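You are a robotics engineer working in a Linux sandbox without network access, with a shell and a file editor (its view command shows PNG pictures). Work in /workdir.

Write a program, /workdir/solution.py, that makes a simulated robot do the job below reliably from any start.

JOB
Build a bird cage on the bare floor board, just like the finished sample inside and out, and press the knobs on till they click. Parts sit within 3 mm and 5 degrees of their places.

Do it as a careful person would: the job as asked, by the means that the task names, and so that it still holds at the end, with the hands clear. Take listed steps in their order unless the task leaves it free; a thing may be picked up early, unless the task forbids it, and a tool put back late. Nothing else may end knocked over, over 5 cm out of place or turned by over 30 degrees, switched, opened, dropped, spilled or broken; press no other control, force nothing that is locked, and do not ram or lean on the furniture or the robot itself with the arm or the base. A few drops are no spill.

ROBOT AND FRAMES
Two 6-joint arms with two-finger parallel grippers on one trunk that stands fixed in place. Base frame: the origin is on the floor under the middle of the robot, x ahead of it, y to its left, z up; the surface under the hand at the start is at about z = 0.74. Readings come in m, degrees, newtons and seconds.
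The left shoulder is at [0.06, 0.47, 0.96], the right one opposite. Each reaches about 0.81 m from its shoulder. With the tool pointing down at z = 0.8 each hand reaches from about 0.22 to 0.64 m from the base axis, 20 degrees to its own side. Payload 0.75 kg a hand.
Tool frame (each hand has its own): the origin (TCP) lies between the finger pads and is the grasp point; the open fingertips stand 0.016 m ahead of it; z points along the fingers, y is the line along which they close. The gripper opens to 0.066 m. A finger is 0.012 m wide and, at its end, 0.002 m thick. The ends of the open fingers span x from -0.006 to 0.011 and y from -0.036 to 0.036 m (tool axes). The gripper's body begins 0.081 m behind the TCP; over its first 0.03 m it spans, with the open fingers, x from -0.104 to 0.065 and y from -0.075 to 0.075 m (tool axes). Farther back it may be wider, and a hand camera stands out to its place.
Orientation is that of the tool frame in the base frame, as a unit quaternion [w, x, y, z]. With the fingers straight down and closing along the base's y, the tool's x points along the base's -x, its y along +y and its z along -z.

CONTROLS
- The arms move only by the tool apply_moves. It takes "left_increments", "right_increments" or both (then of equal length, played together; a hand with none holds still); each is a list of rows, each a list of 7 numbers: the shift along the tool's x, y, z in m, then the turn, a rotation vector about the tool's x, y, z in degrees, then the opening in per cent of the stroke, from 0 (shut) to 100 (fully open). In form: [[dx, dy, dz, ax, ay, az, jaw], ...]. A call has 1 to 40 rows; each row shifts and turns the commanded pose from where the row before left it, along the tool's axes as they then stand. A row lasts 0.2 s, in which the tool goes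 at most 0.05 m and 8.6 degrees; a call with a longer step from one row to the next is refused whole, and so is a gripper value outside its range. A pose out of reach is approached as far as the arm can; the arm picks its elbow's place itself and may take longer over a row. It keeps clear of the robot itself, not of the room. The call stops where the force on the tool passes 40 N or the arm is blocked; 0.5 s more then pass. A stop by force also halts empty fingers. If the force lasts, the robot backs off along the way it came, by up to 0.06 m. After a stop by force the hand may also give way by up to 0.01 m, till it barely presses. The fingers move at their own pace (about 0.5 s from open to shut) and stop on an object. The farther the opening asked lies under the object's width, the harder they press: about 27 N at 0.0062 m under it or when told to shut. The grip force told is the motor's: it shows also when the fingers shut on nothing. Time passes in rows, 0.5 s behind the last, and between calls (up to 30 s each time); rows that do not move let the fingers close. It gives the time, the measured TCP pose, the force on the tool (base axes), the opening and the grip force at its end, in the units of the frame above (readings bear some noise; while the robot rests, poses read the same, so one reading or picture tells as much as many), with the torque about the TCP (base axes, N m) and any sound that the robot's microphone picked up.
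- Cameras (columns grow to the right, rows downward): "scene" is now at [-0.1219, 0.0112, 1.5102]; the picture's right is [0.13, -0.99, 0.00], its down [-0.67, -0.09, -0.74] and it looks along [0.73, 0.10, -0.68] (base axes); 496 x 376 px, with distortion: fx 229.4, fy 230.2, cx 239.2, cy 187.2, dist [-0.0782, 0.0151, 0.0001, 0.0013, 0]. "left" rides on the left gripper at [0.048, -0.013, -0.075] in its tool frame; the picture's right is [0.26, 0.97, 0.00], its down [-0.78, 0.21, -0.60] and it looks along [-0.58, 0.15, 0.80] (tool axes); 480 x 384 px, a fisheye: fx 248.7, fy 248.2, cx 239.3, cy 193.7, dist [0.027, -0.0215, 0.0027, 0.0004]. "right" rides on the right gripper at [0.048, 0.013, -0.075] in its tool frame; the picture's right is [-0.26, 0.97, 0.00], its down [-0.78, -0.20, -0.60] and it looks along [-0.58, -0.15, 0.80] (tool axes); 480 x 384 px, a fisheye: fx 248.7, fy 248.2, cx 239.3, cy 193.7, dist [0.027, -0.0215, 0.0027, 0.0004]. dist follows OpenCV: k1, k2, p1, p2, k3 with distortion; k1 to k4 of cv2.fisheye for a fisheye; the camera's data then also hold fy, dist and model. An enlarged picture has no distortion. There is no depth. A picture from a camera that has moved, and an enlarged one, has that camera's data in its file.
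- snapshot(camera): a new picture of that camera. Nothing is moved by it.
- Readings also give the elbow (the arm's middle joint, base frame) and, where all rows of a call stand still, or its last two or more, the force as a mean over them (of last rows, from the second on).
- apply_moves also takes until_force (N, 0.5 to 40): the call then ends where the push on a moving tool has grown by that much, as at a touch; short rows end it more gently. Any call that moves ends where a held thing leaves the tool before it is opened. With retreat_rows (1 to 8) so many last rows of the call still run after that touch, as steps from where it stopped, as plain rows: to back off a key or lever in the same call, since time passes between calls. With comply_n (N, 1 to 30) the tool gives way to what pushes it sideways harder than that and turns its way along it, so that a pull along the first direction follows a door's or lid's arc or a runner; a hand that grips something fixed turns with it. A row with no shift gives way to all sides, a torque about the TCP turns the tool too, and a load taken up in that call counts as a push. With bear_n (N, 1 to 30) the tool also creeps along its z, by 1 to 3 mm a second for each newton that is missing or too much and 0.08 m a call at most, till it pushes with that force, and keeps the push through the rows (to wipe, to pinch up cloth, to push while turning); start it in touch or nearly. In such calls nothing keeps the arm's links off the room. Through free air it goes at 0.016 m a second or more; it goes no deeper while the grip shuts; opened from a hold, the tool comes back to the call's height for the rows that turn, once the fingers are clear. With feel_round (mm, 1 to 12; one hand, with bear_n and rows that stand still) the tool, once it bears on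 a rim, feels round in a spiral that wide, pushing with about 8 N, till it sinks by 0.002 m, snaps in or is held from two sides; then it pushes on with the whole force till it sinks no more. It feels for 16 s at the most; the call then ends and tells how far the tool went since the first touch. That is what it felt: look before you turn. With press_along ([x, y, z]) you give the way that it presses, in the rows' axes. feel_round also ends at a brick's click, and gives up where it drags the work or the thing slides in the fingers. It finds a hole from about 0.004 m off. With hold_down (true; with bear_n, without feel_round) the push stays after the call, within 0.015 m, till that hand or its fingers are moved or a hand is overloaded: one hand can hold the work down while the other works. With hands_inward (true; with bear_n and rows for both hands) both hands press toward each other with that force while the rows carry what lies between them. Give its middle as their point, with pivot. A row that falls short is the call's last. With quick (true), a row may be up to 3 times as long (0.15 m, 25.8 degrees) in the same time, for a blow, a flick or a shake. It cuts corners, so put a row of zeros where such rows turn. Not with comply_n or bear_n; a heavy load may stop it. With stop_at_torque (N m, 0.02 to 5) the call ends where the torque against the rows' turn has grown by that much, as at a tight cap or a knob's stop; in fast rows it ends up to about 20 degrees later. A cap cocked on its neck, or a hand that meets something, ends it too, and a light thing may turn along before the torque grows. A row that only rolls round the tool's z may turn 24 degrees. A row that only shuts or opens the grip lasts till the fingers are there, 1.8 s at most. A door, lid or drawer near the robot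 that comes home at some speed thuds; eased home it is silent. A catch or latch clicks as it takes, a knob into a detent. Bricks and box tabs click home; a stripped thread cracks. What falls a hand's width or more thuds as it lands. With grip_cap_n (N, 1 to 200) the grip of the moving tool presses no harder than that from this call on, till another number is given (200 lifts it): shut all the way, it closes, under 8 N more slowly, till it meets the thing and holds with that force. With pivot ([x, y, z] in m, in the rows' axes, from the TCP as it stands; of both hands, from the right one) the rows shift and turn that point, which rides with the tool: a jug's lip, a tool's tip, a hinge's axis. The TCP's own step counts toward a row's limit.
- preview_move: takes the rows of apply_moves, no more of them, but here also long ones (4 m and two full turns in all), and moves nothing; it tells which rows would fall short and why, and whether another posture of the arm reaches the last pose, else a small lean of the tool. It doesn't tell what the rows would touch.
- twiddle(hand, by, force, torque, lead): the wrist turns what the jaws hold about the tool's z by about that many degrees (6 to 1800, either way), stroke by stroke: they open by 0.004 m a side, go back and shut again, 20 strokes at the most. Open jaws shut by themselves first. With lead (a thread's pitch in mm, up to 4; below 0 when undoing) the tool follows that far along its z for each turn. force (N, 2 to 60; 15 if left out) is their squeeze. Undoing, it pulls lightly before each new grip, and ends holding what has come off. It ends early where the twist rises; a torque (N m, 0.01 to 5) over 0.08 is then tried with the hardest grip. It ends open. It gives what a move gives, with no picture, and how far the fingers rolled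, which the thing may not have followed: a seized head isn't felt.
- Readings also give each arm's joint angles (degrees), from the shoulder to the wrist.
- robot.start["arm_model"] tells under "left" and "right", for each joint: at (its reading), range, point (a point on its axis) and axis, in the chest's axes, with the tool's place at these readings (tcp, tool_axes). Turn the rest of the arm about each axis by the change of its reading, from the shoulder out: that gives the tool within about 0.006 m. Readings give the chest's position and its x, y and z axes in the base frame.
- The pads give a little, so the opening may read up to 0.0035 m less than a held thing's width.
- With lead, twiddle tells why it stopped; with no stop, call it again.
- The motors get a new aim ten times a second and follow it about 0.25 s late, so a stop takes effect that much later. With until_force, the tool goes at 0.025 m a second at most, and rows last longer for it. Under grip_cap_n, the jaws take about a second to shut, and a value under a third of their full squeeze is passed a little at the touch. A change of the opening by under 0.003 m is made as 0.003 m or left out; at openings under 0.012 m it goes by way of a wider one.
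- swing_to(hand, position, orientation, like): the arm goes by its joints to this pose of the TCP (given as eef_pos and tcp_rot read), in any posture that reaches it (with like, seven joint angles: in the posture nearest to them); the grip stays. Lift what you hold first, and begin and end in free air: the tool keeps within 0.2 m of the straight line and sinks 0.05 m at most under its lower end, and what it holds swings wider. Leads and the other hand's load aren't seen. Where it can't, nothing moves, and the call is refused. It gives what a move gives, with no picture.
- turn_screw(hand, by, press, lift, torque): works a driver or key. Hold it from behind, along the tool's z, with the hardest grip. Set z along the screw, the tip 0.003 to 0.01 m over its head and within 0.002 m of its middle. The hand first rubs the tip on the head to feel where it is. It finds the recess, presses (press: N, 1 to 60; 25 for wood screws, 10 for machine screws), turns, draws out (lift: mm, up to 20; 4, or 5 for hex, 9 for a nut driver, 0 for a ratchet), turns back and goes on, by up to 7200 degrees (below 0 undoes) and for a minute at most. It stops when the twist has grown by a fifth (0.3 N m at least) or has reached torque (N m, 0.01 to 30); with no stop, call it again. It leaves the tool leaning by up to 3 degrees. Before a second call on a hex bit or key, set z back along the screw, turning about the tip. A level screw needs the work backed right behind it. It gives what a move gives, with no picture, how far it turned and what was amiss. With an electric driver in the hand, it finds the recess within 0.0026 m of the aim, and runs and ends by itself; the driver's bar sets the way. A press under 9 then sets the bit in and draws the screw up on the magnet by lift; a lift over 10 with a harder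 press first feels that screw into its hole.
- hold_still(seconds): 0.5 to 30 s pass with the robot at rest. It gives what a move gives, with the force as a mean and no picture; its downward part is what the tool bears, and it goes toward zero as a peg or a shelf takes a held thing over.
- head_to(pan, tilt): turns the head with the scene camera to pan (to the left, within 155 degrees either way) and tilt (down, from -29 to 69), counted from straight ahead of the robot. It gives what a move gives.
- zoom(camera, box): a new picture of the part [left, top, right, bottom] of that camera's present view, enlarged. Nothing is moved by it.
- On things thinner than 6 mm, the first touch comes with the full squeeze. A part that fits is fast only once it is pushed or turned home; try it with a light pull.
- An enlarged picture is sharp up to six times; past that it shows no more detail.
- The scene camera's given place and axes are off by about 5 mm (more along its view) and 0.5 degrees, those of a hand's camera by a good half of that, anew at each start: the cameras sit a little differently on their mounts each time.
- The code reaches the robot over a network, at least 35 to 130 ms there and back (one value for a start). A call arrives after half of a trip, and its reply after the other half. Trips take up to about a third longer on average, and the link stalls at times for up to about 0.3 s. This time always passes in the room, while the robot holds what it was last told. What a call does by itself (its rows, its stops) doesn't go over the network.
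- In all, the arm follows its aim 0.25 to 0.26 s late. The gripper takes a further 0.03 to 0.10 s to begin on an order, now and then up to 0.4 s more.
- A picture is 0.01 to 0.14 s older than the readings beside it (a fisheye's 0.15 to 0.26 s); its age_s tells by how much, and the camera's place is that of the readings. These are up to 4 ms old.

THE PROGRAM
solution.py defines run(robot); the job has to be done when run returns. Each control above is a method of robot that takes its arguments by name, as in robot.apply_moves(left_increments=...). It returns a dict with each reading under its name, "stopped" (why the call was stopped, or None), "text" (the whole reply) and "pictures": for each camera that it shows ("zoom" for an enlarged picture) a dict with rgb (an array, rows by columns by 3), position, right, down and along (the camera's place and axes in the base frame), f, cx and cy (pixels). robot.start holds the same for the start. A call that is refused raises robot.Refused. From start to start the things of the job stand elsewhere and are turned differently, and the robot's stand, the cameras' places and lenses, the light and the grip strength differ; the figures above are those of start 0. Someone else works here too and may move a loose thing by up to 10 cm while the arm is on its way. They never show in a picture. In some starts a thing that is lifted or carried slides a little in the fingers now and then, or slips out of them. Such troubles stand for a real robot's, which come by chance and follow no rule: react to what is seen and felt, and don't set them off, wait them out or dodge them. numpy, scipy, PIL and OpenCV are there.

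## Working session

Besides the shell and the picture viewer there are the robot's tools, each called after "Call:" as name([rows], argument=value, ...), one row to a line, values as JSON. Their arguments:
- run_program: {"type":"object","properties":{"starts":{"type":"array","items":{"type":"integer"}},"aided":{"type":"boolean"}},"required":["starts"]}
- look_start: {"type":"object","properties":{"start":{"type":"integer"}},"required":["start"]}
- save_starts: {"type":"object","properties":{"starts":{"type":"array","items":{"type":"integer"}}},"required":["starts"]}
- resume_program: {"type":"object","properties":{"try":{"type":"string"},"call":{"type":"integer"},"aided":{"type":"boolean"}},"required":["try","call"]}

Start 0 reads:
time_s: 0.0
left_eef_pos: [0.3516, 0.225, 1.0358]
left_tcp_rot: [-0.006, 0.002, 1.0, 0.006]
left_force: [-0.3, -0.1, 0.4]
left_torque: [-0.01, -0.02, 0.0]
left_gripper_width: 0.0659
left_grasp_force: 0.1
left_joint angles: [40.0, 4.9, 0.0, 88.6, 0.0, 87.5, 39.8]
left_elbow: [0.1252, 0.415, 1.2542]
right_eef_pos: [0.3261, -0.1338, 1.036]
right_tcp_rot: [-0.005, -0.002, 1.0, -0.005]
right_force: [-0.2, 0.8, 0.1]
right_torque: [-0.01, 0.0, 0.04]
right_gripper_width: 0.0659
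right_grasp_force: 0.1
right_joint angles: [51.6, 14.3, 0.0, 75.7, 0.1, 90.9, 51.4]
right_elbow: [0.1421, -0.367, 1.2359]
chest position: [-0.0002, 0.0, 0.9599]
chest axes: [[1.0, 0.0, 0.0], [0.0, 1.0, 0.0], [0.0, 0.0, 1.0]]
head pan, tilt: [7.5, 42.5]
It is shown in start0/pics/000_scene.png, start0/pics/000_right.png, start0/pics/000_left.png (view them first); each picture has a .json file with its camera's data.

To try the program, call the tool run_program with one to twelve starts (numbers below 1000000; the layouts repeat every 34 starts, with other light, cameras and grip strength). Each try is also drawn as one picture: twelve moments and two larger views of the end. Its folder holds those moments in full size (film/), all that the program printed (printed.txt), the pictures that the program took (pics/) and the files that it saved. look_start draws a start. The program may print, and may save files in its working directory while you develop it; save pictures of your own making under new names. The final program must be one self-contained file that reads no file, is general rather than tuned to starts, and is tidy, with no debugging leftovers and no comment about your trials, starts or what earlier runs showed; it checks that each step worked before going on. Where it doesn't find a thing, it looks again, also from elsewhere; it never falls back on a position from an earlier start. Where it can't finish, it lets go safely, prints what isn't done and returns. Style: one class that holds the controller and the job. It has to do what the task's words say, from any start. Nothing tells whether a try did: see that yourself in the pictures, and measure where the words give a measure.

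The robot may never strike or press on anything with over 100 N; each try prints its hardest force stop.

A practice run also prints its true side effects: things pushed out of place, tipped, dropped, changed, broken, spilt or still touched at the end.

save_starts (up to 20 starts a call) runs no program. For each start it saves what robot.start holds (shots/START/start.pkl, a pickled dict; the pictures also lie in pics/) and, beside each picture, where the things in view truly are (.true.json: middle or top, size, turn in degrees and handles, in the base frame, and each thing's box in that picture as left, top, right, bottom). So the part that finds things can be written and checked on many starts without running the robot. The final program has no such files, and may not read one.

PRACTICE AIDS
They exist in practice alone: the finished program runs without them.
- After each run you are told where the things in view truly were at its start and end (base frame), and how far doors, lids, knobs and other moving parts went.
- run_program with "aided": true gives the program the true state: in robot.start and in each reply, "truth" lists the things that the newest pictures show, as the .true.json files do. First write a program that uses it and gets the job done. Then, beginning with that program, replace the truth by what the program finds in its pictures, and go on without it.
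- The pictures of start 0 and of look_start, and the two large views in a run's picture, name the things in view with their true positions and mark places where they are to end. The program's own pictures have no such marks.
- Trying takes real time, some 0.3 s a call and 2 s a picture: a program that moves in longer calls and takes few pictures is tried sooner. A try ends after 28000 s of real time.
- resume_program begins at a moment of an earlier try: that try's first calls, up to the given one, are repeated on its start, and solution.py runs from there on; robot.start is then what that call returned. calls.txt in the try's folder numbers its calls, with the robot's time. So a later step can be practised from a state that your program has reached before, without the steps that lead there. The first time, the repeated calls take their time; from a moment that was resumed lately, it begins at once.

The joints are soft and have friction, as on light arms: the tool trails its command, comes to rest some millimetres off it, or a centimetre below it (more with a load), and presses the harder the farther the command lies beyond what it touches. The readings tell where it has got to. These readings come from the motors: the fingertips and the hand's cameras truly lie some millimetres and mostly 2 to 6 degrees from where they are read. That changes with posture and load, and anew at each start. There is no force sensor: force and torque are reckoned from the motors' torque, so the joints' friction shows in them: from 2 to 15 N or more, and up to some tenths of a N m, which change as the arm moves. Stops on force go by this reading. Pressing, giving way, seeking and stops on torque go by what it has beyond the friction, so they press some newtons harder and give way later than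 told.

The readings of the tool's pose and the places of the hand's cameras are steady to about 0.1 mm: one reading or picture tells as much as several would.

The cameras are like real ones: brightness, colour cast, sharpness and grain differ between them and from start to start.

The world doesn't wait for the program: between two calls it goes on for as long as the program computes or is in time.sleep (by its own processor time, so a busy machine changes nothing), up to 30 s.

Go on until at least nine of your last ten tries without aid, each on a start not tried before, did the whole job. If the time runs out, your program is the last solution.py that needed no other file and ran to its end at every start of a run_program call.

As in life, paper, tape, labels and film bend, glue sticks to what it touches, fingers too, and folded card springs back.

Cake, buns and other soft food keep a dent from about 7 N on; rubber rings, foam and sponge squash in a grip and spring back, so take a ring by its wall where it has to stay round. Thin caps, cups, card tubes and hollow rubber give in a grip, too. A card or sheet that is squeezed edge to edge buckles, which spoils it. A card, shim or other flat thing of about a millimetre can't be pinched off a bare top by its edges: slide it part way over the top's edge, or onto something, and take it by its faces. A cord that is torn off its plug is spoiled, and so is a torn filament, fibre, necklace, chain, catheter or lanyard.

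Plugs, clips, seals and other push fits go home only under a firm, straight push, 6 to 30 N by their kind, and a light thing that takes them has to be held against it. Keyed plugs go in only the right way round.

```bash
cd /workdir; ls -laR . | head -50; cat start0/pics/*.json; nproc; free -g; python3 -c "import cv2, scipy, numpy; print(cv2.__version__, scipy.__version__, numpy.__version__)"
```

```text
.:
total 16
drwxr-xr-x  4 agent agent 4096 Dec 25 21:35 .
drwxr-xr-x 22 root  root  4096 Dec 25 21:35 ..
drwxr-xr-x  2 agent agent 4096 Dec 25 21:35 pics
drwxr-xr-x  3 agent agent 4096 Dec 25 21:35 start0

./pics:
total 8
drwxr-xr-x 2 agent agent 4096 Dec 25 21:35 .
drwxr-xr-x 4 agent agent 4096 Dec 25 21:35 ..

./start0:
total 12
drwxr-xr-x 3 agent agent 4096 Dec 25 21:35 .
drwxr-xr-x 4 agent agent 4096 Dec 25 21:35 ..
drwxr-xr-x 2 agent agent 4096 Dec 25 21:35 pics

./start0/pics:
total 832
drwxr-xr-x 2 agent agent   4096 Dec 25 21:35 .
drwxr-xr-x 3 agent agent   4096 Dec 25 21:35 ..
-rw-r--r-- 1 agent agent    271 Jan  1  1970 000_left.json
-rw-r--r-- 1 agent agent 303849 Jan  1  1970 000_left.png
-rw-r--r-- 1 agent agent    275 Jan  1  1970 000_right.json
-rw-r--r-- 1 agent agent 245662 Jan  1  1970 000_right.png
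-rw-r--r-- 1 agent agent    273 Jan  1  1970 000_scene.json
-rw-r--r-- 1 agent agent 278394 Jan  1  1970 000_scene.png
{"position": [0.3042, 0.2121, 1.1105], "right": [-0.2518, 0.9676, 0.0155], "down": [0.7834, 0.1944, 0.5904], "along": [0.5683, 0.1608, -0.807], "f": 248.7, "cx": 239.3, "cy": 193.7, "fy": 248.2, "dist": [0.027, -0.0215, 0.0027, 0.0004], "model": "fisheye", "age_s": 0.17}{"position": [0.2784, -0.1208, 1.1101], "right": [0.2536, 0.9673, -0.012], "down": [0.7819, -0.1976, 0.5914], "along": [0.5696, -0.1593, -0.8064], "f": 248.7, "cx": 239.3, "cy": 193.7, "fy": 248.2, "dist": [0.027, -0.0215, 0.0027, 0.0004], "model": "fisheye", "age_s": 0.227}{"position": [-0.1219, 0.0112, 1.5102], "right": [0.13, -0.9915, 0.0], "down": [-0.67, -0.0879, -0.7372], "along": [0.7309, 0.0959, -0.6757], "f": 229.4, "cx": 239.2, "cy": 187.2, "fy": 230.2, "dist": [-0.0782, 0.0151, 0.0001, 0.0013, 0], "model": "radial", "age_s": 0.029}2
               total        used        free      shared  buff/cache   available
Mem:               3           0           3           0           0           3
Swap:              0           0           0
4.12.0 1.16.1 2.3.5
```

View /workdir/start0/pics/000_scene.png

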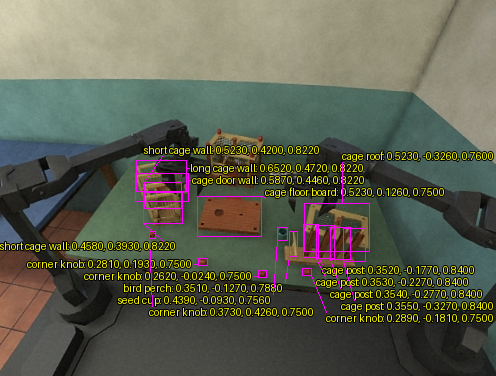

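View /workdir/start0/pics/000_right.png

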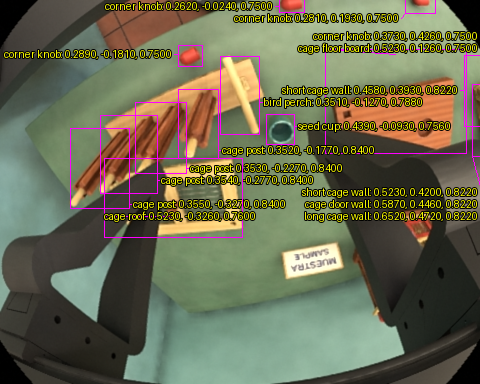

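View /workdir/start0/pics/000_left.png

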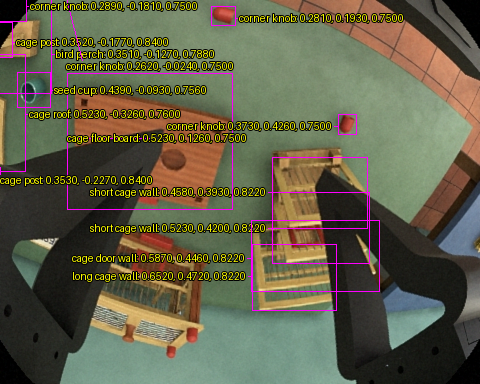

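Call:
save_starts(starts=[0,1,2,3,4,5,6,7,8,9,10,11,12,13,14,15,16,17,18,19])

```text
shots/0: start.pkl, pics/000_scene.true.json, pics/000_right.true.json, pics/000_left.true.json
shots/1: start.pkl, pics/000_scene.true.json, pics/000_right.true.json, pics/000_left.true.json
shots/2: start.pkl, pics/000_scene.true.json, pics/000_right.true.json, pics/000_left.true.json
shots/3: start.pkl, pics/000_scene.true.json, pics/000_right.true.json, pics/000_left.true.json
shots/4: start.pkl, pics/000_scene.true.json, pics/000_right.true.json, pics/000_left.true.json
shots/5: start.pkl, pics/000_scene.true.json, pics/000_right.true.json, pics/000_left.true.json
shots/6: start.pkl, pics/000_scene.true.json, pics/000_right.true.json, pics/000_left.true.json
shots/7: start.pkl, pics/000_scene.true.json, pics/000_right.true.json, pics/000_left.true.json
shots/8: start.pkl, pics/000_scene.true.json, pics/000_right.true.json, pics/000_left.true.json
shots/9: start.pkl, pics/000_scene.true.json, pics/000_right.true.json, pics/000_left.true.json
shots/10: start.pkl, pics/000_scene.true.json, pics/000_right.true.json, pics/000_left.true.json
shots/11: start.pkl, pics/000_scene.true.json, pics/000_right.true.json, pics/000_left.true.json
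shots/12: start.pkl, pics/000_scene.true.json, pics/000_right.true.json, pics/000_left.true.json
shots/13: start.pkl, pics/000_scene.true.json, pics/000_right.true.json, pics/000_left.true.json
shots/14: start.pkl, pics/000_scene.true.json, pics/000_right.true.json, pics/000_left.true.json
shots/15: start.pkl, pics/000_scene.true.json, pics/000_right.true.json, pics/000_left.true.json
shots/16: start.pkl, pics/000_scene.true.json, pics/000_right.true.json, pics/000_left.true.json
shots/17: start.pkl, pics/000_scene.true.json, pics/000_right.true.json, pics/000_left.true.json
shots/18: start.pkl, pics/000_scene.true.json, pics/000_right.true.json, pics/000_left.true.json
shots/19: start.pkl, pics/000_scene.true.json, pics/000_right.true.json, pics/000_left.true.json
```

Call:
look_start(start=1)

```text
time_s: 0.0
left_eef_pos: [0.2732, 0.0936, 1.0819]
left_tcp_rot: [-0.004, 0.002, 1.0, 0.007]
left_force: [0.6, -0.2, -0.5]
left_torque: [-0.02, 0.01, -0.02]
left_gripper_width: 0.066
left_grasp_force: 0.0
left_joint angles: [60.5, 16.0, 0.0, 64.4, 0.1, 100.5, 60.2]
left_elbow: [0.1289, 0.348, 1.2321]
right_eef_pos: [0.3344, -0.1112, 0.9926]
right_tcp_rot: [-0.005, -0.002, 1.0, -0.007]
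right_force: [-0.2, 0.2, 0.2]
right_torque: [0.03, 0.03, -0.02]
right_gripper_width: 0.066
right_grasp_force: 0.0
right_joint angles: [52.6, 19.6, 0.0, 76.2, 0.0, 85.2, 52.4]
right_elbow: [0.1551, -0.3459, 1.2229]
chest position: [-0.0, 0.0003, 0.9601]
chest axes: [[1.0, 0.0, 0.0], [0.0, 1.0, 0.0], [0.0, 0.0, 1.0]]
head pan, tilt: [-4.4, 55.2]
pictures: runs/002_start1/pics/000_scene.png, runs/002_start1/pics/000_right.png, runs/002_start1/pics/000_left.png
```

```bash
cd /workdir; cat shots/0/pics/000_scene.true.json; echo; python3 -c "
import pickle
s=pickle.load(open('shots/0/start.pkl','rb'))
for k,v in s.items():
    if k=='pictures':
        for c,p in v.items():
            print(c,{a:(b if a!='rgb' else b.shape) for a,b in p.items()})
    else: print(k,repr(v))
"
```

```text
{"time_s": 0.0, "things": [{"name": "cage floor board", "centre": [0.523, 0.126, 0.75], "size": [0.25, 0.188, 0.02], "yaw": 91.0, "tilt": 0, "foot_top_z": [0.74, 0.76], "box": [197, 196, 261, 236]}, {"name": "cage post", "centre": [0.352, -0.177, 0.84], "size": [0.02, 0.02, 0.187], "yaw": -89.0, "tilt": 0, "foot_top_z": [0.747, 0.934], "box": [303, 224, 318, 257]}, {"name": "cage post", "centre": [0.353, -0.227, 0.84], "size": [0.02, 0.02, 0.187], "yaw": -89.0, "tilt": 0, "foot_top_z": [0.747, 0.934], "box": [316, 225, 334, 258]}, {"name": "cage post", "centre": [0.354, -0.277, 0.84], "size": [0.02, 0.02, 0.187], "yaw": -89.0, "tilt": 0, "foot_top_z": [0.747, 0.934], "box": [330, 227, 350, 259]}, {"name": "cage post", "centre": [0.355, -0.327, 0.84], "size": [0.02, 0.02, 0.187], "yaw": -89.0, "tilt": 0, "foot_top_z": [0.747, 0.934], "box": [343, 228, 365, 261]}, {"name": "short cage wall", "centre": [0.458, 0.393, 0.822], "size": [0.124, 0.006, 0.149], "yaw": -68.0, "tilt": 0, "foot_top_z":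 [0.748, 0.897], "box": [143, 192, 182, 223]}, {"name": "short cage wall", "centre": [0.523, 0.42, 0.822], "size": [0.124, 0.006, 0.149], "yaw": -68.0, "tilt": 0, "foot_top_z": [0.748, 0.897], "box": [144, 182, 181, 208]}, {"name": "cage door wall", "centre": [0.587, 0.446, 0.822], "size": [0.204, 0.01, 0.149], "yaw": -68.0, "tilt": 0, "foot_top_z": [0.748, 0.897], "box": [135, 173, 188, 201]}, {"name": "long cage wall", "centre": [0.652, 0.472, 0.822], "size": [0.204, 0.006, 0.149], "yaw": -68.0, "tilt": 0, "foot_top_z": [0.748, 0.897], "box": [136, 160, 186, 191]}, {"name": "bird perch", "centre": [0.351, -0.127, 0.788], "size": [0.02, 0.1, 0.083], "yaw": -89.0, "tilt": 0, "foot_top_z": [0.747, 0.83], "box": [289, 231, 297, 256]}, {"name": "seed cup", "centre": [0.439, -0.093, 0.756], "size": [0.038, 0.038, 0.032], "yaw": -95.0, "tilt": 0, "foot_top_z": [0.74, 0.772], "box": [277, 227, 287, 240]}, {"name": "cage roof", "centre": [0.523, -0.326, 0.76], "size": [0.25, 0.166, 0.041], "yaw": 77.0, "tilt": 0, "foot_top_z": [0.74, 0.781], "box": [304, 203, 369, 251]}, {"name": "corner knob", "centre": [0.281, 0.193, 0.75], "size": [0.021, 0.021, 0.027], "yaw": -108.0, "tilt": 90, "foot_top_z": [0.74, 0.761], "box": [198, 258, 207, 265]}, {"name": "corner knob", "centre": [0.262, -0.024, 0.75], "size": [0.021, 0.021, 0.027], "yaw": -94.0, "tilt": 90, "foot_top_z": [0.74, 0.761], "box": [258, 270, 266, 277]}, {"name": "corner knob", "centre": [0.373, 0.426, 0.75], "size": [0.021, 0.021, 0.027], "yaw": 6.0, "tilt": 90, "foot_top_z": [0.74, 0.761], "box": [149, 231, 155, 238]}, {"name": "corner knob", "centre": [0.289, -0.181, 0.75], "size": [0.021, 0.021, 0.027], "yaw": -85.0, "tilt": 90, "foot_top_z": [0.74, 0.761], "box": [302, 268, 311, 275]}]}
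stopped None
text 'time_s: 0.0\nleft_eef_pos: [0.3516, 0.225, 1.0358]\nleft_tcp_rot: [-0.006, 0.002, 1.0, 0.006]\nleft_force: [-0.3, -0.1, 0.4]\nleft_torque: [-0.01, -0.02, 0.0]\nleft_gripper_width: 0.0659\nleft_grasp_force: 0.1\nleft_joint angles: [40.0, 4.9, 0.0, 88.6, 0.0, 87.5, 39.8]\nleft_elbow: [0.1252, 0.415, 1.2542]\nright_eef_pos: [0.3261, -0.1338, 1.036]\nright_tcp_rot: [-0.005, -0.002, 1.0, -0.005]\nright_force: [-0.2, 0.8, 0.1]\nright_torque: [-0.01, 0.0, 0.04]\nright_gripper_width: 0.0659\nright_grasp_force: 0.1\nright_joint angles: [51.6, 14.3, 0.0, 75.7, 0.1, 90.9, 51.4]\nright_elbow: [0.1421, -0.367, 1.2359]\nchest position: [-0.0002, 0.0, 0.9599]\nchest axes: [[1.0, 0.0, 0.0], [0.0, 1.0, 0.0], [0.0, 0.0, 1.0]]\nhead pan, tilt: [7.5, 42.5]'
time_s 0.0
left_eef_pos [0.3516, 0.225, 1.0358]
left_tcp_rot [-0.006, 0.002, 1.0, 0.006]
left_force [-0.3, -0.1, 0.4]
left_torque [-0.01, -0.02, 0.0]
left_gripper_width 0.0659
left_grasp_force 0.1
left_joint angles [40.0, 4.9, 0.0, 88.6, 0.0, 87.5, 39.8]
left_elbow [0.1252, 0.415, 1.2542]
right_eef_pos [0.3261, -0.1338, 1.036]
right_tcp_rot [-0.005, -0.002, 1.0, -0.005]
right_force [-0.2, 0.8, 0.1]
right_torque [-0.01, 0.0, 0.04]
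right_gripper_width 0.0659
right_grasp_force 0.1
right_joint angles [51.6, 14.3, 0.0, 75.7, 0.1, 90.9, 51.4]
right_elbow [0.1421, -0.367, 1.2359]
chest position [-0.0002, 0.0, 0.9599]
chest axes [[1.0, 0.0, 0.0], [0.0, 1.0, 0.0], [0.0, 0.0, 1.0]]
head pan, tilt [7.5, 42.5]
scene {'position': array([-0.1219,  0.0112,  1.5102]), 'right': array([ 0.13  , -0.9915,  0.    ]), 'down': array([-0.67  , -0.0879, -0.7372]), 'along': array([ 0.7309,  0.0959, -0.6757]), 'f': 229.4, 'cx': 239.2, 'cy': 187.2, 'fy': 230.2, 'dist': array([-0.0782,  0.0151,  0.0001,  0.0013,  0.    ]), 'model': 'radial', 'age_s': 0.029, 'rgb': (376, 496, 3)}
right {'position': array([ 0.2784, -0.1208,  1.1101]), 'right': array([ 0.2536,  0.9673, -0.012 ]), 'down': array([ 0.7819, -0.1976,  0.5914]), 'along': array([ 0.5696, -0.1593, -0.8064]), 'f': 248.7, 'cx': 239.3, 'cy': 193.7, 'fy': 248.2, 'dist': array([ 0.027 , -0.0215,  0.0027,  0.0004]), 'model': 'fisheye', 'age_s': 0.227, 'rgb': (384, 480, 3)}
left {'position': array([0.3042, 0.2121, 1.1105]), 'right': array([-0.2518,  0.9676,  0.0155]), 'down': array([0.7834, 0.1944, 0.5904]), 'along': array([ 0.5683,  0.1608, -0.807 ]), 'f': 248.7, 'cx': 239.3, 'cy': 193.7, 'fy': 248.2, 'dist': array([ 0.027 , -0.0215,  0.0027,  0.0004]), 'model': 'fisheye', 'age_s': 0.17, 'rgb': (384, 480, 3)}
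arm_model {'left': {'at': [40.05, 4.9, 0.0, 88.6, -0.01, 87.52, 39.81], 'range': [[-175.0, 175.0], [-104.0, 70.0], [0.0, 0.0], [2.0, 178.0], [-175.0, 175.0], [-105.0, 126.0], [-175.0, 175.0]], 'point': [[0.06, 0.47, -0.048], [0.06, 0.47, 0.0], [0.06, 0.47, 0.0], [0.125, 0.4153, 0.2938], [0.2779, 0.2869, 0.2816], [0.3543, 0.2227, 0.2755], [0.3528, 0.2239, 0.1708]], 'axis': [[0.0, 0.0, -1.0], [0.6434, 0.7655, 0.0], [0.0, 0.0, 0.0], [0.6434, 0.7655, 0.0], [-0.7641, 0.6422, 0.061], [0.6434, 0.7655, 0.0001], [0.0136, -0.0116, 0.9998]], 'slides': [False, False, False, False, False, False, False], 'tcp': [0.3516, 0.225, 0.0758], 'tool_axes': [[-0.9999, 0.0032, 0.0128], [0.0034, 0.9999, 0.0115], [-0.0128, 0.0116, -0.9999]]}, 'right': {'at': [51.6, 14.33, 0.0, 75.66, 0.12, 90.93, 51.36], 'range': [[-175.0, 175.0], [-104.0, 70.0], [0.0, 0.0], [2.0, 178.0], [-175.0, 175.0], [-105.0, 126.0], [-175.0, 175.0]], 'point': [[0.06, -0.47, -0.0481], [0.06, -0.47, 0.0], [0.06, -0.47, 0.0], [0.142, -0.3666, 0.2759], [0.2662, -0.2098, 0.2759], [0.3283, -0.1315, 0.2759], [0.3271, -0.1326, 0.1712]], 'axis': [[0.0, 0.0, 1.0], [-0.7837, 0.6211, 0.0], [0.0, 0.0, 0.0], [-0.7837, 0.6211, 0.0], [0.6211, 0.7837, 0.0], [-0.7837, 0.6211, 0.0021], [-0.0117, -0.0113, -0.9999]], 'slides': [False, False, False, False, False, False, False], 'tcp': [0.326, -0.1337, 0.0762], 'tool_axes': [[-0.9999, -0.0034, 0.0109], [-0.0035, 0.9999, -0.0113], [-0.0109, -0.0113, -0.9999]]}}
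```

View /workdir/runs/002_start1/pics/000_scene.png

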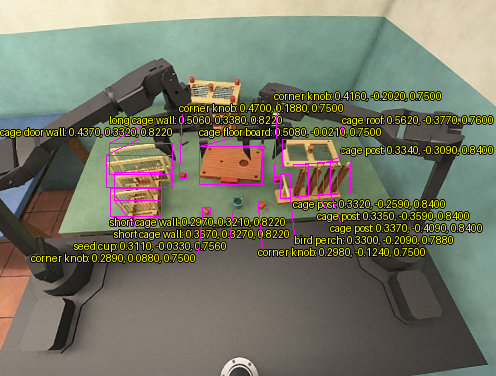

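Call:
save_starts(starts=[20,21,22,23,24,25,26,27,28,29,30,31,32,33])

```text
shots/20: start.pkl, pics/000_scene.true.json, pics/000_right.true.json, pics/000_left.true.json
shots/21: start.pkl, pics/000_scene.true.json, pics/000_right.true.json, pics/000_left.true.json
shots/22: start.pkl, pics/000_scene.true.json, pics/000_right.true.json, pics/000_left.true.json
shots/23: start.pkl, pics/000_scene.true.json, pics/000_right.true.json, pics/000_left.true.json
shots/24: start.pkl, pics/000_scene.true.json, pics/000_right.true.json, pics/000_left.true.json
shots/25: start.pkl, pics/000_scene.true.json, pics/000_right.true.json, pics/000_left.true.json
shots/26: start.pkl, pics/000_scene.true.json, pics/000_right.true.json, pics/000_left.true.json
shots/27: start.pkl, pics/000_scene.true.json, pics/000_right.true.json, pics/000_left.true.json
shots/28: start.pkl, pics/000_scene.true.json, pics/000_right.true.json, pics/000_left.true.json
shots/29: start.pkl, pics/000_scene.true.json, pics/000_right.true.json, pics/000_left.true.json
shots/30: start.pkl, pics/000_scene.true.json, pics/000_right.true.json, pics/000_left.true.json
shots/31: start.pkl, pics/000_scene.true.json, pics/000_right.true.json, pics/000_left.true.json
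shots/32: start.pkl, pics/000_scene.true.json, pics/000_right.true.json, pics/000_left.true.json
shots/33: start.pkl, pics/000_scene.true.json, pics/000_right.true.json, pics/000_left.true.json
```

```bash
cd /workdir; cat > tab.py <<'E'
import json,pickle,numpy as np
for s in range(34):
    T={}
    for c in ['scene','left','right']:
        for t in json.load(open(f'shots/{s}/pics/000_{c}.true.json'))['things']:
            T[(t['name'],tuple(t['centre']))]=t
    st=pickle.load(open(f'shots/{s}/start.pkl','rb'))
    print('==',s,len(T),st['left_eef_pos'],st['right_eef_pos'],st['head pan, tilt'],st['pictures']['scene']['position'])
    by={}
    for (n,c),t in T.items(): by.setdefault(n,[]).append(t)
    for n,l in by.items():
        print('   ',n.ljust(18),' | '.join('%.3f %.3f %.3f y%d t%d'%(*t['centre'],t['yaw'],t['tilt']) for t in l), l[0]['size'] if s<3 else '')
E
python3 tab.py > tab.txt; head -120 tab.txt
```

```text
== 0 16 [0.3516, 0.225, 1.0358] [0.3261, -0.1338, 1.036] [7.5, 42.5] [-0.1219  0.0112  1.5102]
    cage floor board   0.523 0.126 0.750 y91 t0 [0.25, 0.188, 0.02]
    cage post          0.352 -0.177 0.840 y-89 t0 | 0.353 -0.227 0.840 y-89 t0 | 0.354 -0.277 0.840 y-89 t0 | 0.355 -0.327 0.840 y-89 t0 [0.02, 0.02, 0.187]
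    short cage wall    0.458 0.393 0.822 y-68 t0 | 0.523 0.420 0.822 y-68 t0 [0.124, 0.006, 0.149]
    cage door wall     0.587 0.446 0.822 y-68 t0 [0.204, 0.01, 0.149]
    long cage wall     0.652 0.472 0.822 y-68 t0 [0.204, 0.006, 0.149]
    bird perch         0.351 -0.127 0.788 y-89 t0 [0.02, 0.1, 0.083]
    seed cup           0.439 -0.093 0.756 y-95 t0 [0.038, 0.038, 0.032]
    cage roof          0.523 -0.326 0.760 y77 t0 [0.25, 0.166, 0.041]
    corner knob        0.281 0.193 0.750 y-108 t90 | 0.262 -0.024 0.750 y-94 t90 | 0.373 0.426 0.750 y6 t90 | 0.289 -0.181 0.750 y-85 t90 [0.021, 0.021, 0.027]
== 1 16 [0.2732, 0.0936, 1.0819] [0.3344, -0.1112, 0.9926] [-4.4, 55.2] [-0.1334 -0.0056  1.4925]
    cage floor board   0.508 -0.021 0.750 y-100 t0 [0.25, 0.188, 0.02]
    cage post          0.332 -0.259 0.840 y-88 t0 | 0.334 -0.309 0.840 y-88 t0 | 0.335 -0.359 0.840 y-88 t0 | 0.337 -0.409 0.840 y-88 t0 [0.02, 0.02, 0.187]
    short cage wall    0.297 0.321 0.822 y-85 t0 | 0.367 0.327 0.822 y-85 t0 [0.124, 0.006, 0.149]
    cage door wall     0.437 0.332 0.822 y-85 t0 [0.204, 0.01, 0.149]
    long cage wall     0.506 0.338 0.822 y-85 t0 [0.204, 0.006, 0.149]
    bird perch         0.330 -0.209 0.788 y-88 t0 [0.02, 0.1, 0.083]
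    seed cup           0.311 -0.033 0.756 y176 t0 [0.038, 0.038, 0.032]
    cage roof          0.562 -0.377 0.760 y87 t0 [0.25, 0.166, 0.041]
    corner knob        0.470 0.188 0.750 y84 t90 | 0.298 -0.124 0.750 y135 t90 | 0.416 -0.202 0.750 y96 t90 | 0.289 0.088 0.750 y-138 t90 [0.021, 0.021, 0.027]
== 2 16 [0.372, 0.1891, 0.9999] [0.2596, -0.1265, 1.0784] [-2.2, 52.3] [-0.13   -0.0029  1.4963]
    cage floor board   0.561 -0.050 0.750 y-90 t0 [0.25, 0.188, 0.02]
    cage post          0.444 -0.325 0.840 y-104 t0 | 0.432 -0.373 0.840 y-104 t0 | 0.419 -0.422 0.840 y-104 t0 | 0.407 -0.470 0.840 y-104 t0 [0.02, 0.02, 0.187]
    short cage wall    0.483 0.218 0.822 y-89 t0 | 0.553 0.219 0.822 y-89 t0 [0.124, 0.006, 0.149]
    cage door wall     0.623 0.219 0.822 y-89 t0 [0.204, 0.01, 0.149]
    long cage wall     0.693 0.220 0.822 y-89 t0 [0.204, 0.006, 0.149]
    bird perch         0.457 -0.276 0.788 y-104 t0 [0.02, 0.1, 0.083]
    seed cup           0.396 -0.170 0.756 y-88 t0 [0.038, 0.038, 0.032]
    cage roof          0.710 -0.288 0.760 y4 t0 [0.25, 0.166, 0.041]
    corner knob        0.558 0.374 0.750 y-33 t90 | 0.411 0.077 0.750 y-93 t90 | 0.440 0.006 0.750 y95 t90 | 0.571 0.117 0.750 y-44 t90 [0.021, 0.021, 0.027]
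== 3 16 [0.3119, 0.3268, 1.0313] [0.2857, -0.038, 1.0536] [4.1, 55.9] [-0.134   0.0053  1.4916]
    cage floor board   0.511 0.162 0.750 y-9 t0 
    cage post          0.386 -0.104 0.840 y-95 t0 | 0.382 -0.154 0.840 y-95 t0 | 0.378 -0.204 0.840 y-95 t0 | 0.373 -0.254 0.840 y-95 t0 
    short cage wall    0.340 0.390 0.822 y-88 t0 | 0.410 0.393 0.822 y-88 t0 
    cage door wall     0.480 0.396 0.822 y-88 t0 
    long cage wall     0.550 0.399 0.822 y-88 t0 
    bird perch         0.391 -0.055 0.788 y-95 t0 
    seed cup           0.285 -0.257 0.756 y159 t0 
    cage roof          0.581 -0.228 0.760 y165 t0 
    corner knob        0.283 0.312 0.750 y125 t90 | 0.299 0.178 0.750 y37 t90 | 0.313 0.130 0.750 y-94 t90 | 0.326 0.240 0.750 y34 t90 
== 4 16 [0.3561, 0.2188, 1.041] [0.3422, -0.084, 1.0082] [-0.3, 46.9] [-1.2480e-01 -5.0000e-04  1.5037e+00]
    cage floor board   0.573 0.055 0.750 y-10 t0 
    cage post          0.345 -0.129 0.840 y-88 t0 | 0.347 -0.179 0.840 y-88 t0 | 0.349 -0.229 0.840 y-88 t0 | 0.351 -0.279 0.840 y-88 t0 
    short cage wall    0.490 0.381 0.822 y-87 t0 | 0.560 0.384 0.822 y-87 t0 
    cage door wall     0.630 0.387 0.822 y-87 t0 
    long cage wall     0.700 0.390 0.822 y-87 t0 
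    bird perch         0.343 -0.079 0.788 y-88 t0 
    seed cup           0.450 -0.419 0.756 y116 t0 
    cage roof          0.560 -0.191 0.760 y-177 t0 
    corner knob        0.421 0.295 0.750 y26 t90 | 0.544 0.242 0.750 y44 t90 | 0.376 0.204 0.750 y-15 t90 | 0.599 0.211 0.750 y27 t90 
== 5 16 [0.3433, 0.0784, 0.9668] [0.3449, -0.235, 1.0911] [-9.6, 55.1] [-0.134  -0.0125  1.4926]
    cage floor board   0.478 -0.082 0.750 y-88 t0 
    cage post          0.324 -0.339 0.840 y-96 t0 | 0.319 -0.389 0.840 y-96 t0 | 0.314 -0.439 0.840 y-96 t0 | 0.309 -0.488 0.840 y-96 t0 
    short cage wall    0.420 0.226 0.822 y-84 t0 | 0.489 0.233 0.822 y-84 t0 
    cage door wall     0.559 0.240 0.822 y-84 t0 
    long cage wall     0.629 0.247 0.822 y-84 t0 
    bird perch         0.329 -0.289 0.788 y-96 t0 
    seed cup           0.445 -0.408 0.756 y150 t0 
    cage roof          0.601 -0.403 0.760 y-91 t0 
    corner knob        0.336 0.008 0.750 y119 t90 | 0.280 0.109 0.750 y152 t90 | 0.305 -0.101 0.750 y-80 t90 | 0.642 -0.100 0.750 y-47 t90 
== 6 16 [0.3522, 0.224, 0.9945] [0.3414, -0.088, 1.0063] [3.7, 51.6] [-0.1294  0.0049  1.4973]
    cage floor board   0.562 0.059 0.750 y-61 t0 
    cage post          0.367 -0.203 0.840 y-93 t0 | 0.364 -0.253 0.840 y-93 t0 | 0.361 -0.303 0.840 y-93 t0 | 0.359 -0.353 0.840 y-93 t0 
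    short cage wall    0.421 0.427 0.822 y-111 t0 | 0.486 0.401 0.822 y-111 t0 
    cage door wall     0.551 0.375 0.822 y-111 t0 
    long cage wall     0.616 0.350 0.822 y-111 t0 
    bird perch         0.369 -0.153 0.788 y-93 t0 
    seed cup           0.376 -0.024 0.756 y23 t0 
    cage roof          0.655 -0.380 0.760 y111 t0 
    corner knob        0.306 -0.052 0.750 y169 t90 | 0.490 -0.178 0.750 y143 t90 | 0.390 0.152 0.750 y-95 t90 | 0.360 0.219 0.750 y-127 t90 
== 7 16 [0.3632, 0.2053, 1.0383] [0.3367, -0.1037, 1.0292] [9.3, 55.1] [-0.134   0.0119  1.4926]
    cage floor board   0.526 0.108 0.750 y-6 t0 
    cage post          0.413 -0.106 0.840 y-89 t0 | 0.414 -0.155 0.840 y-89 t0 | 0.415 -0.205 0.840 y-89 t0 | 0.415 -0.255 0.840 y-89 t0 
    short cage wall    0.362 0.391 0.822 y-91 t0 | 0.432 0.390 0.822 y-91 t0 
    cage door wall     0.502 0.390 0.822 y-91 t0 
    long cage wall     0.572 0.389 0.822 y-91 t0 
    bird perch         0.413 -0.056 0.788 y-89 t0 
    seed cup           0.318 0.031 0.756 y64 t0 
    cage roof          0.649 -0.135 0.760 y167 t0 
    corner knob        0.698 0.253 0.750 y-30 t90 | 0.319 0.093 0.750 y74 t90 | 0.332 0.232 0.750 y4 t90 | 0.341 -0.154 0.750 y-34 t90 
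== 8 16 [0.281, 0.0644, 1.0456] [0.2994, -0.1874, 1.0827] [-6.9, 47.0] [-0.1255 -0.0099  1.5037]
    cage floor board   0.495 -0.002 0.750 y-92 t0 
    cage post          0.331 -0.351 0.840 y-89 t0 | 0.332 -0.401 0.840 y-89 t0 | 0.333 -0.451 0.840 y-89 t0 | 0.334 -0.501 0.840 y-89 t0 
    short cage wall    0.328 0.266 0.822 y-86 t0 | 0.398 0.271 0.822 y-86 t0 
    cage door wall     0.468 0.275 0.822 y-86 t0 
    long cage wall     0.538 0.280 0.822 y-86 t0 
    bird perch         0.330 -0.301 0.788 y-89 t0 
    seed cup           0.273 -0.153 0.756 y-13 t0 
    cage roof          0.569 -0.390 0.760 y157 t0 
    corner knob        0.340 0.138 0.750 y65 t90 | 0.503 -0.172 0.750 y-137 t90 | 0.302 0.054 0.750 y-45 t90 | 0.419 -0.229 0.750 y-169 t90 
== 9 16 [0.441, 0.2986, 1.012] [0.3444, -0.0741, 0.9671] [3.5, 59.2] [-0.1378  0.0042  1.4874]
    cage floor board   0.561 0.058 0.750 y29 t0 
    cage post          0.405 -0.190 0.840 y-88 t0 | 0.407 -0.239 0.840 y-88 t0 | 0.409 -0.289 0.840 y-88 t0 | 0.411 -0.339 0.840 y-88 t0 
    short cage wall    0.494 0.386 0.822 y-96 t0 | 0.564 0.379 0.822 y-96 t0 
    cage door wall     0.633 0.372 0.822 y-96 t0 
    long cage wall     0.703 0.365 0.822 y-96 t0 
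    bird perch         0.403 -0.140 0.788 y-88 t0 
    seed cup           0.328 -0.197 0.756 y-28 t0 
    cage roof          0.637 -0.245 0.760 y-31 t0 
    corner knob        0.404 0.377 0.750 y-61 t90 | 0.331 0.155 0.750 y-129 t90 | 0.334 0.056 0.750 y-49 t90 | 0.487 0.233 0.750 y34 t90 
== 10 16 [0.4094, 0.2898, 1.0603] [0.281, -0.064, 1.0508] [-0.1, 41.0] [-1.2000e-01 -1.0000e-04  1.5125e+00]
    cage floor board   0.551 0.069 0.750 y-89 t0 
    cage post          0.449 -0.170 0.840 y-87 t0 | 0.452 -0.220 0.840 y-87 t0 | 0.455 -0.270 0.840 y-87 t0 | 0.458 -0.319 0.840 y-87 t0 
    short cage wall    0.490 0.405 0.822 y-75 t0 | 0.557 0.424 0.822 y-75 t0 
    cage door wall     0.625 0.442 0.822 y-75 t0 
    long cage wall     0.692 0.460 0.822 y-75 t0 
    bird perch         0.447 -0.120 0.788 y-87 t0 
    seed cup           0.370 -0.249 0.756 y102 t0 
    cage roof          0.681 -0.205 0.760 y15 t0 
    corner knob        0.592 0.293 0.750 y-61 t90 | 0.376 -0.169 0.750 y-22 t90 | 0.384 -0.068 0.750 y-72 t90 | 0.502 0.262 0.750 y20 t90 
== 11 16 [0.4269, 0.3637, 0.9962] [0.3448, -0.0726, 0.9669] [3.5, 47.6] [-0.1255  0.005   1.5029]
    cage floor board   0.553 0.139 0.750 y90 t0 
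    cage post          0.392 -0.193 0.840 y-100 t0 | 0.383 -0.242 0.840 y-100 t0 | 0.374 -0.292 0.840 y-100 t0 | 0.365 -0.341 0.840 y-100 t0 
    short cage wall    0.389 0.368 0.822 y-67 t0 | 0.453 0.396 0.822 y-67 t0 
    cage door wall     0.517 0.423 0.822 y-67 t0 
    long cage wall     0.582 0.451 0.822 y-67 t0 
    bird perch         0.401 -0.144 0.788 y-100 t0 
    seed cup           0.329 0.166 0.756 y64 t0 
    cage roof          0.626 -0.176 0.760 y90 t0 
    corner knob        0.356 0.251 0.750 y63 t90 | 0.457 -0.038 0.750 y144 t90 | 0.371 0.021 0.750 y7 t90 | 0.304 0.315 0.750 y-117 t90 
```

```bash
cd /workdir; mkdir -p v; python3 -c "
import pickle,numpy as np,cv2
from PIL import Image
ims=[]
for s in range(12):
    st=pickle.load(open(f'shots/{s}/start.pkl','rb'))
    ims.append(st['pictures']['scene']['rgb'])
rows=[np.hstack(ims[i*4:i*4+4]) for i in range(3)]
Image.fromarray(np.vstack(rows)).save('v/m.png')
"
```

```text
(no output)
```

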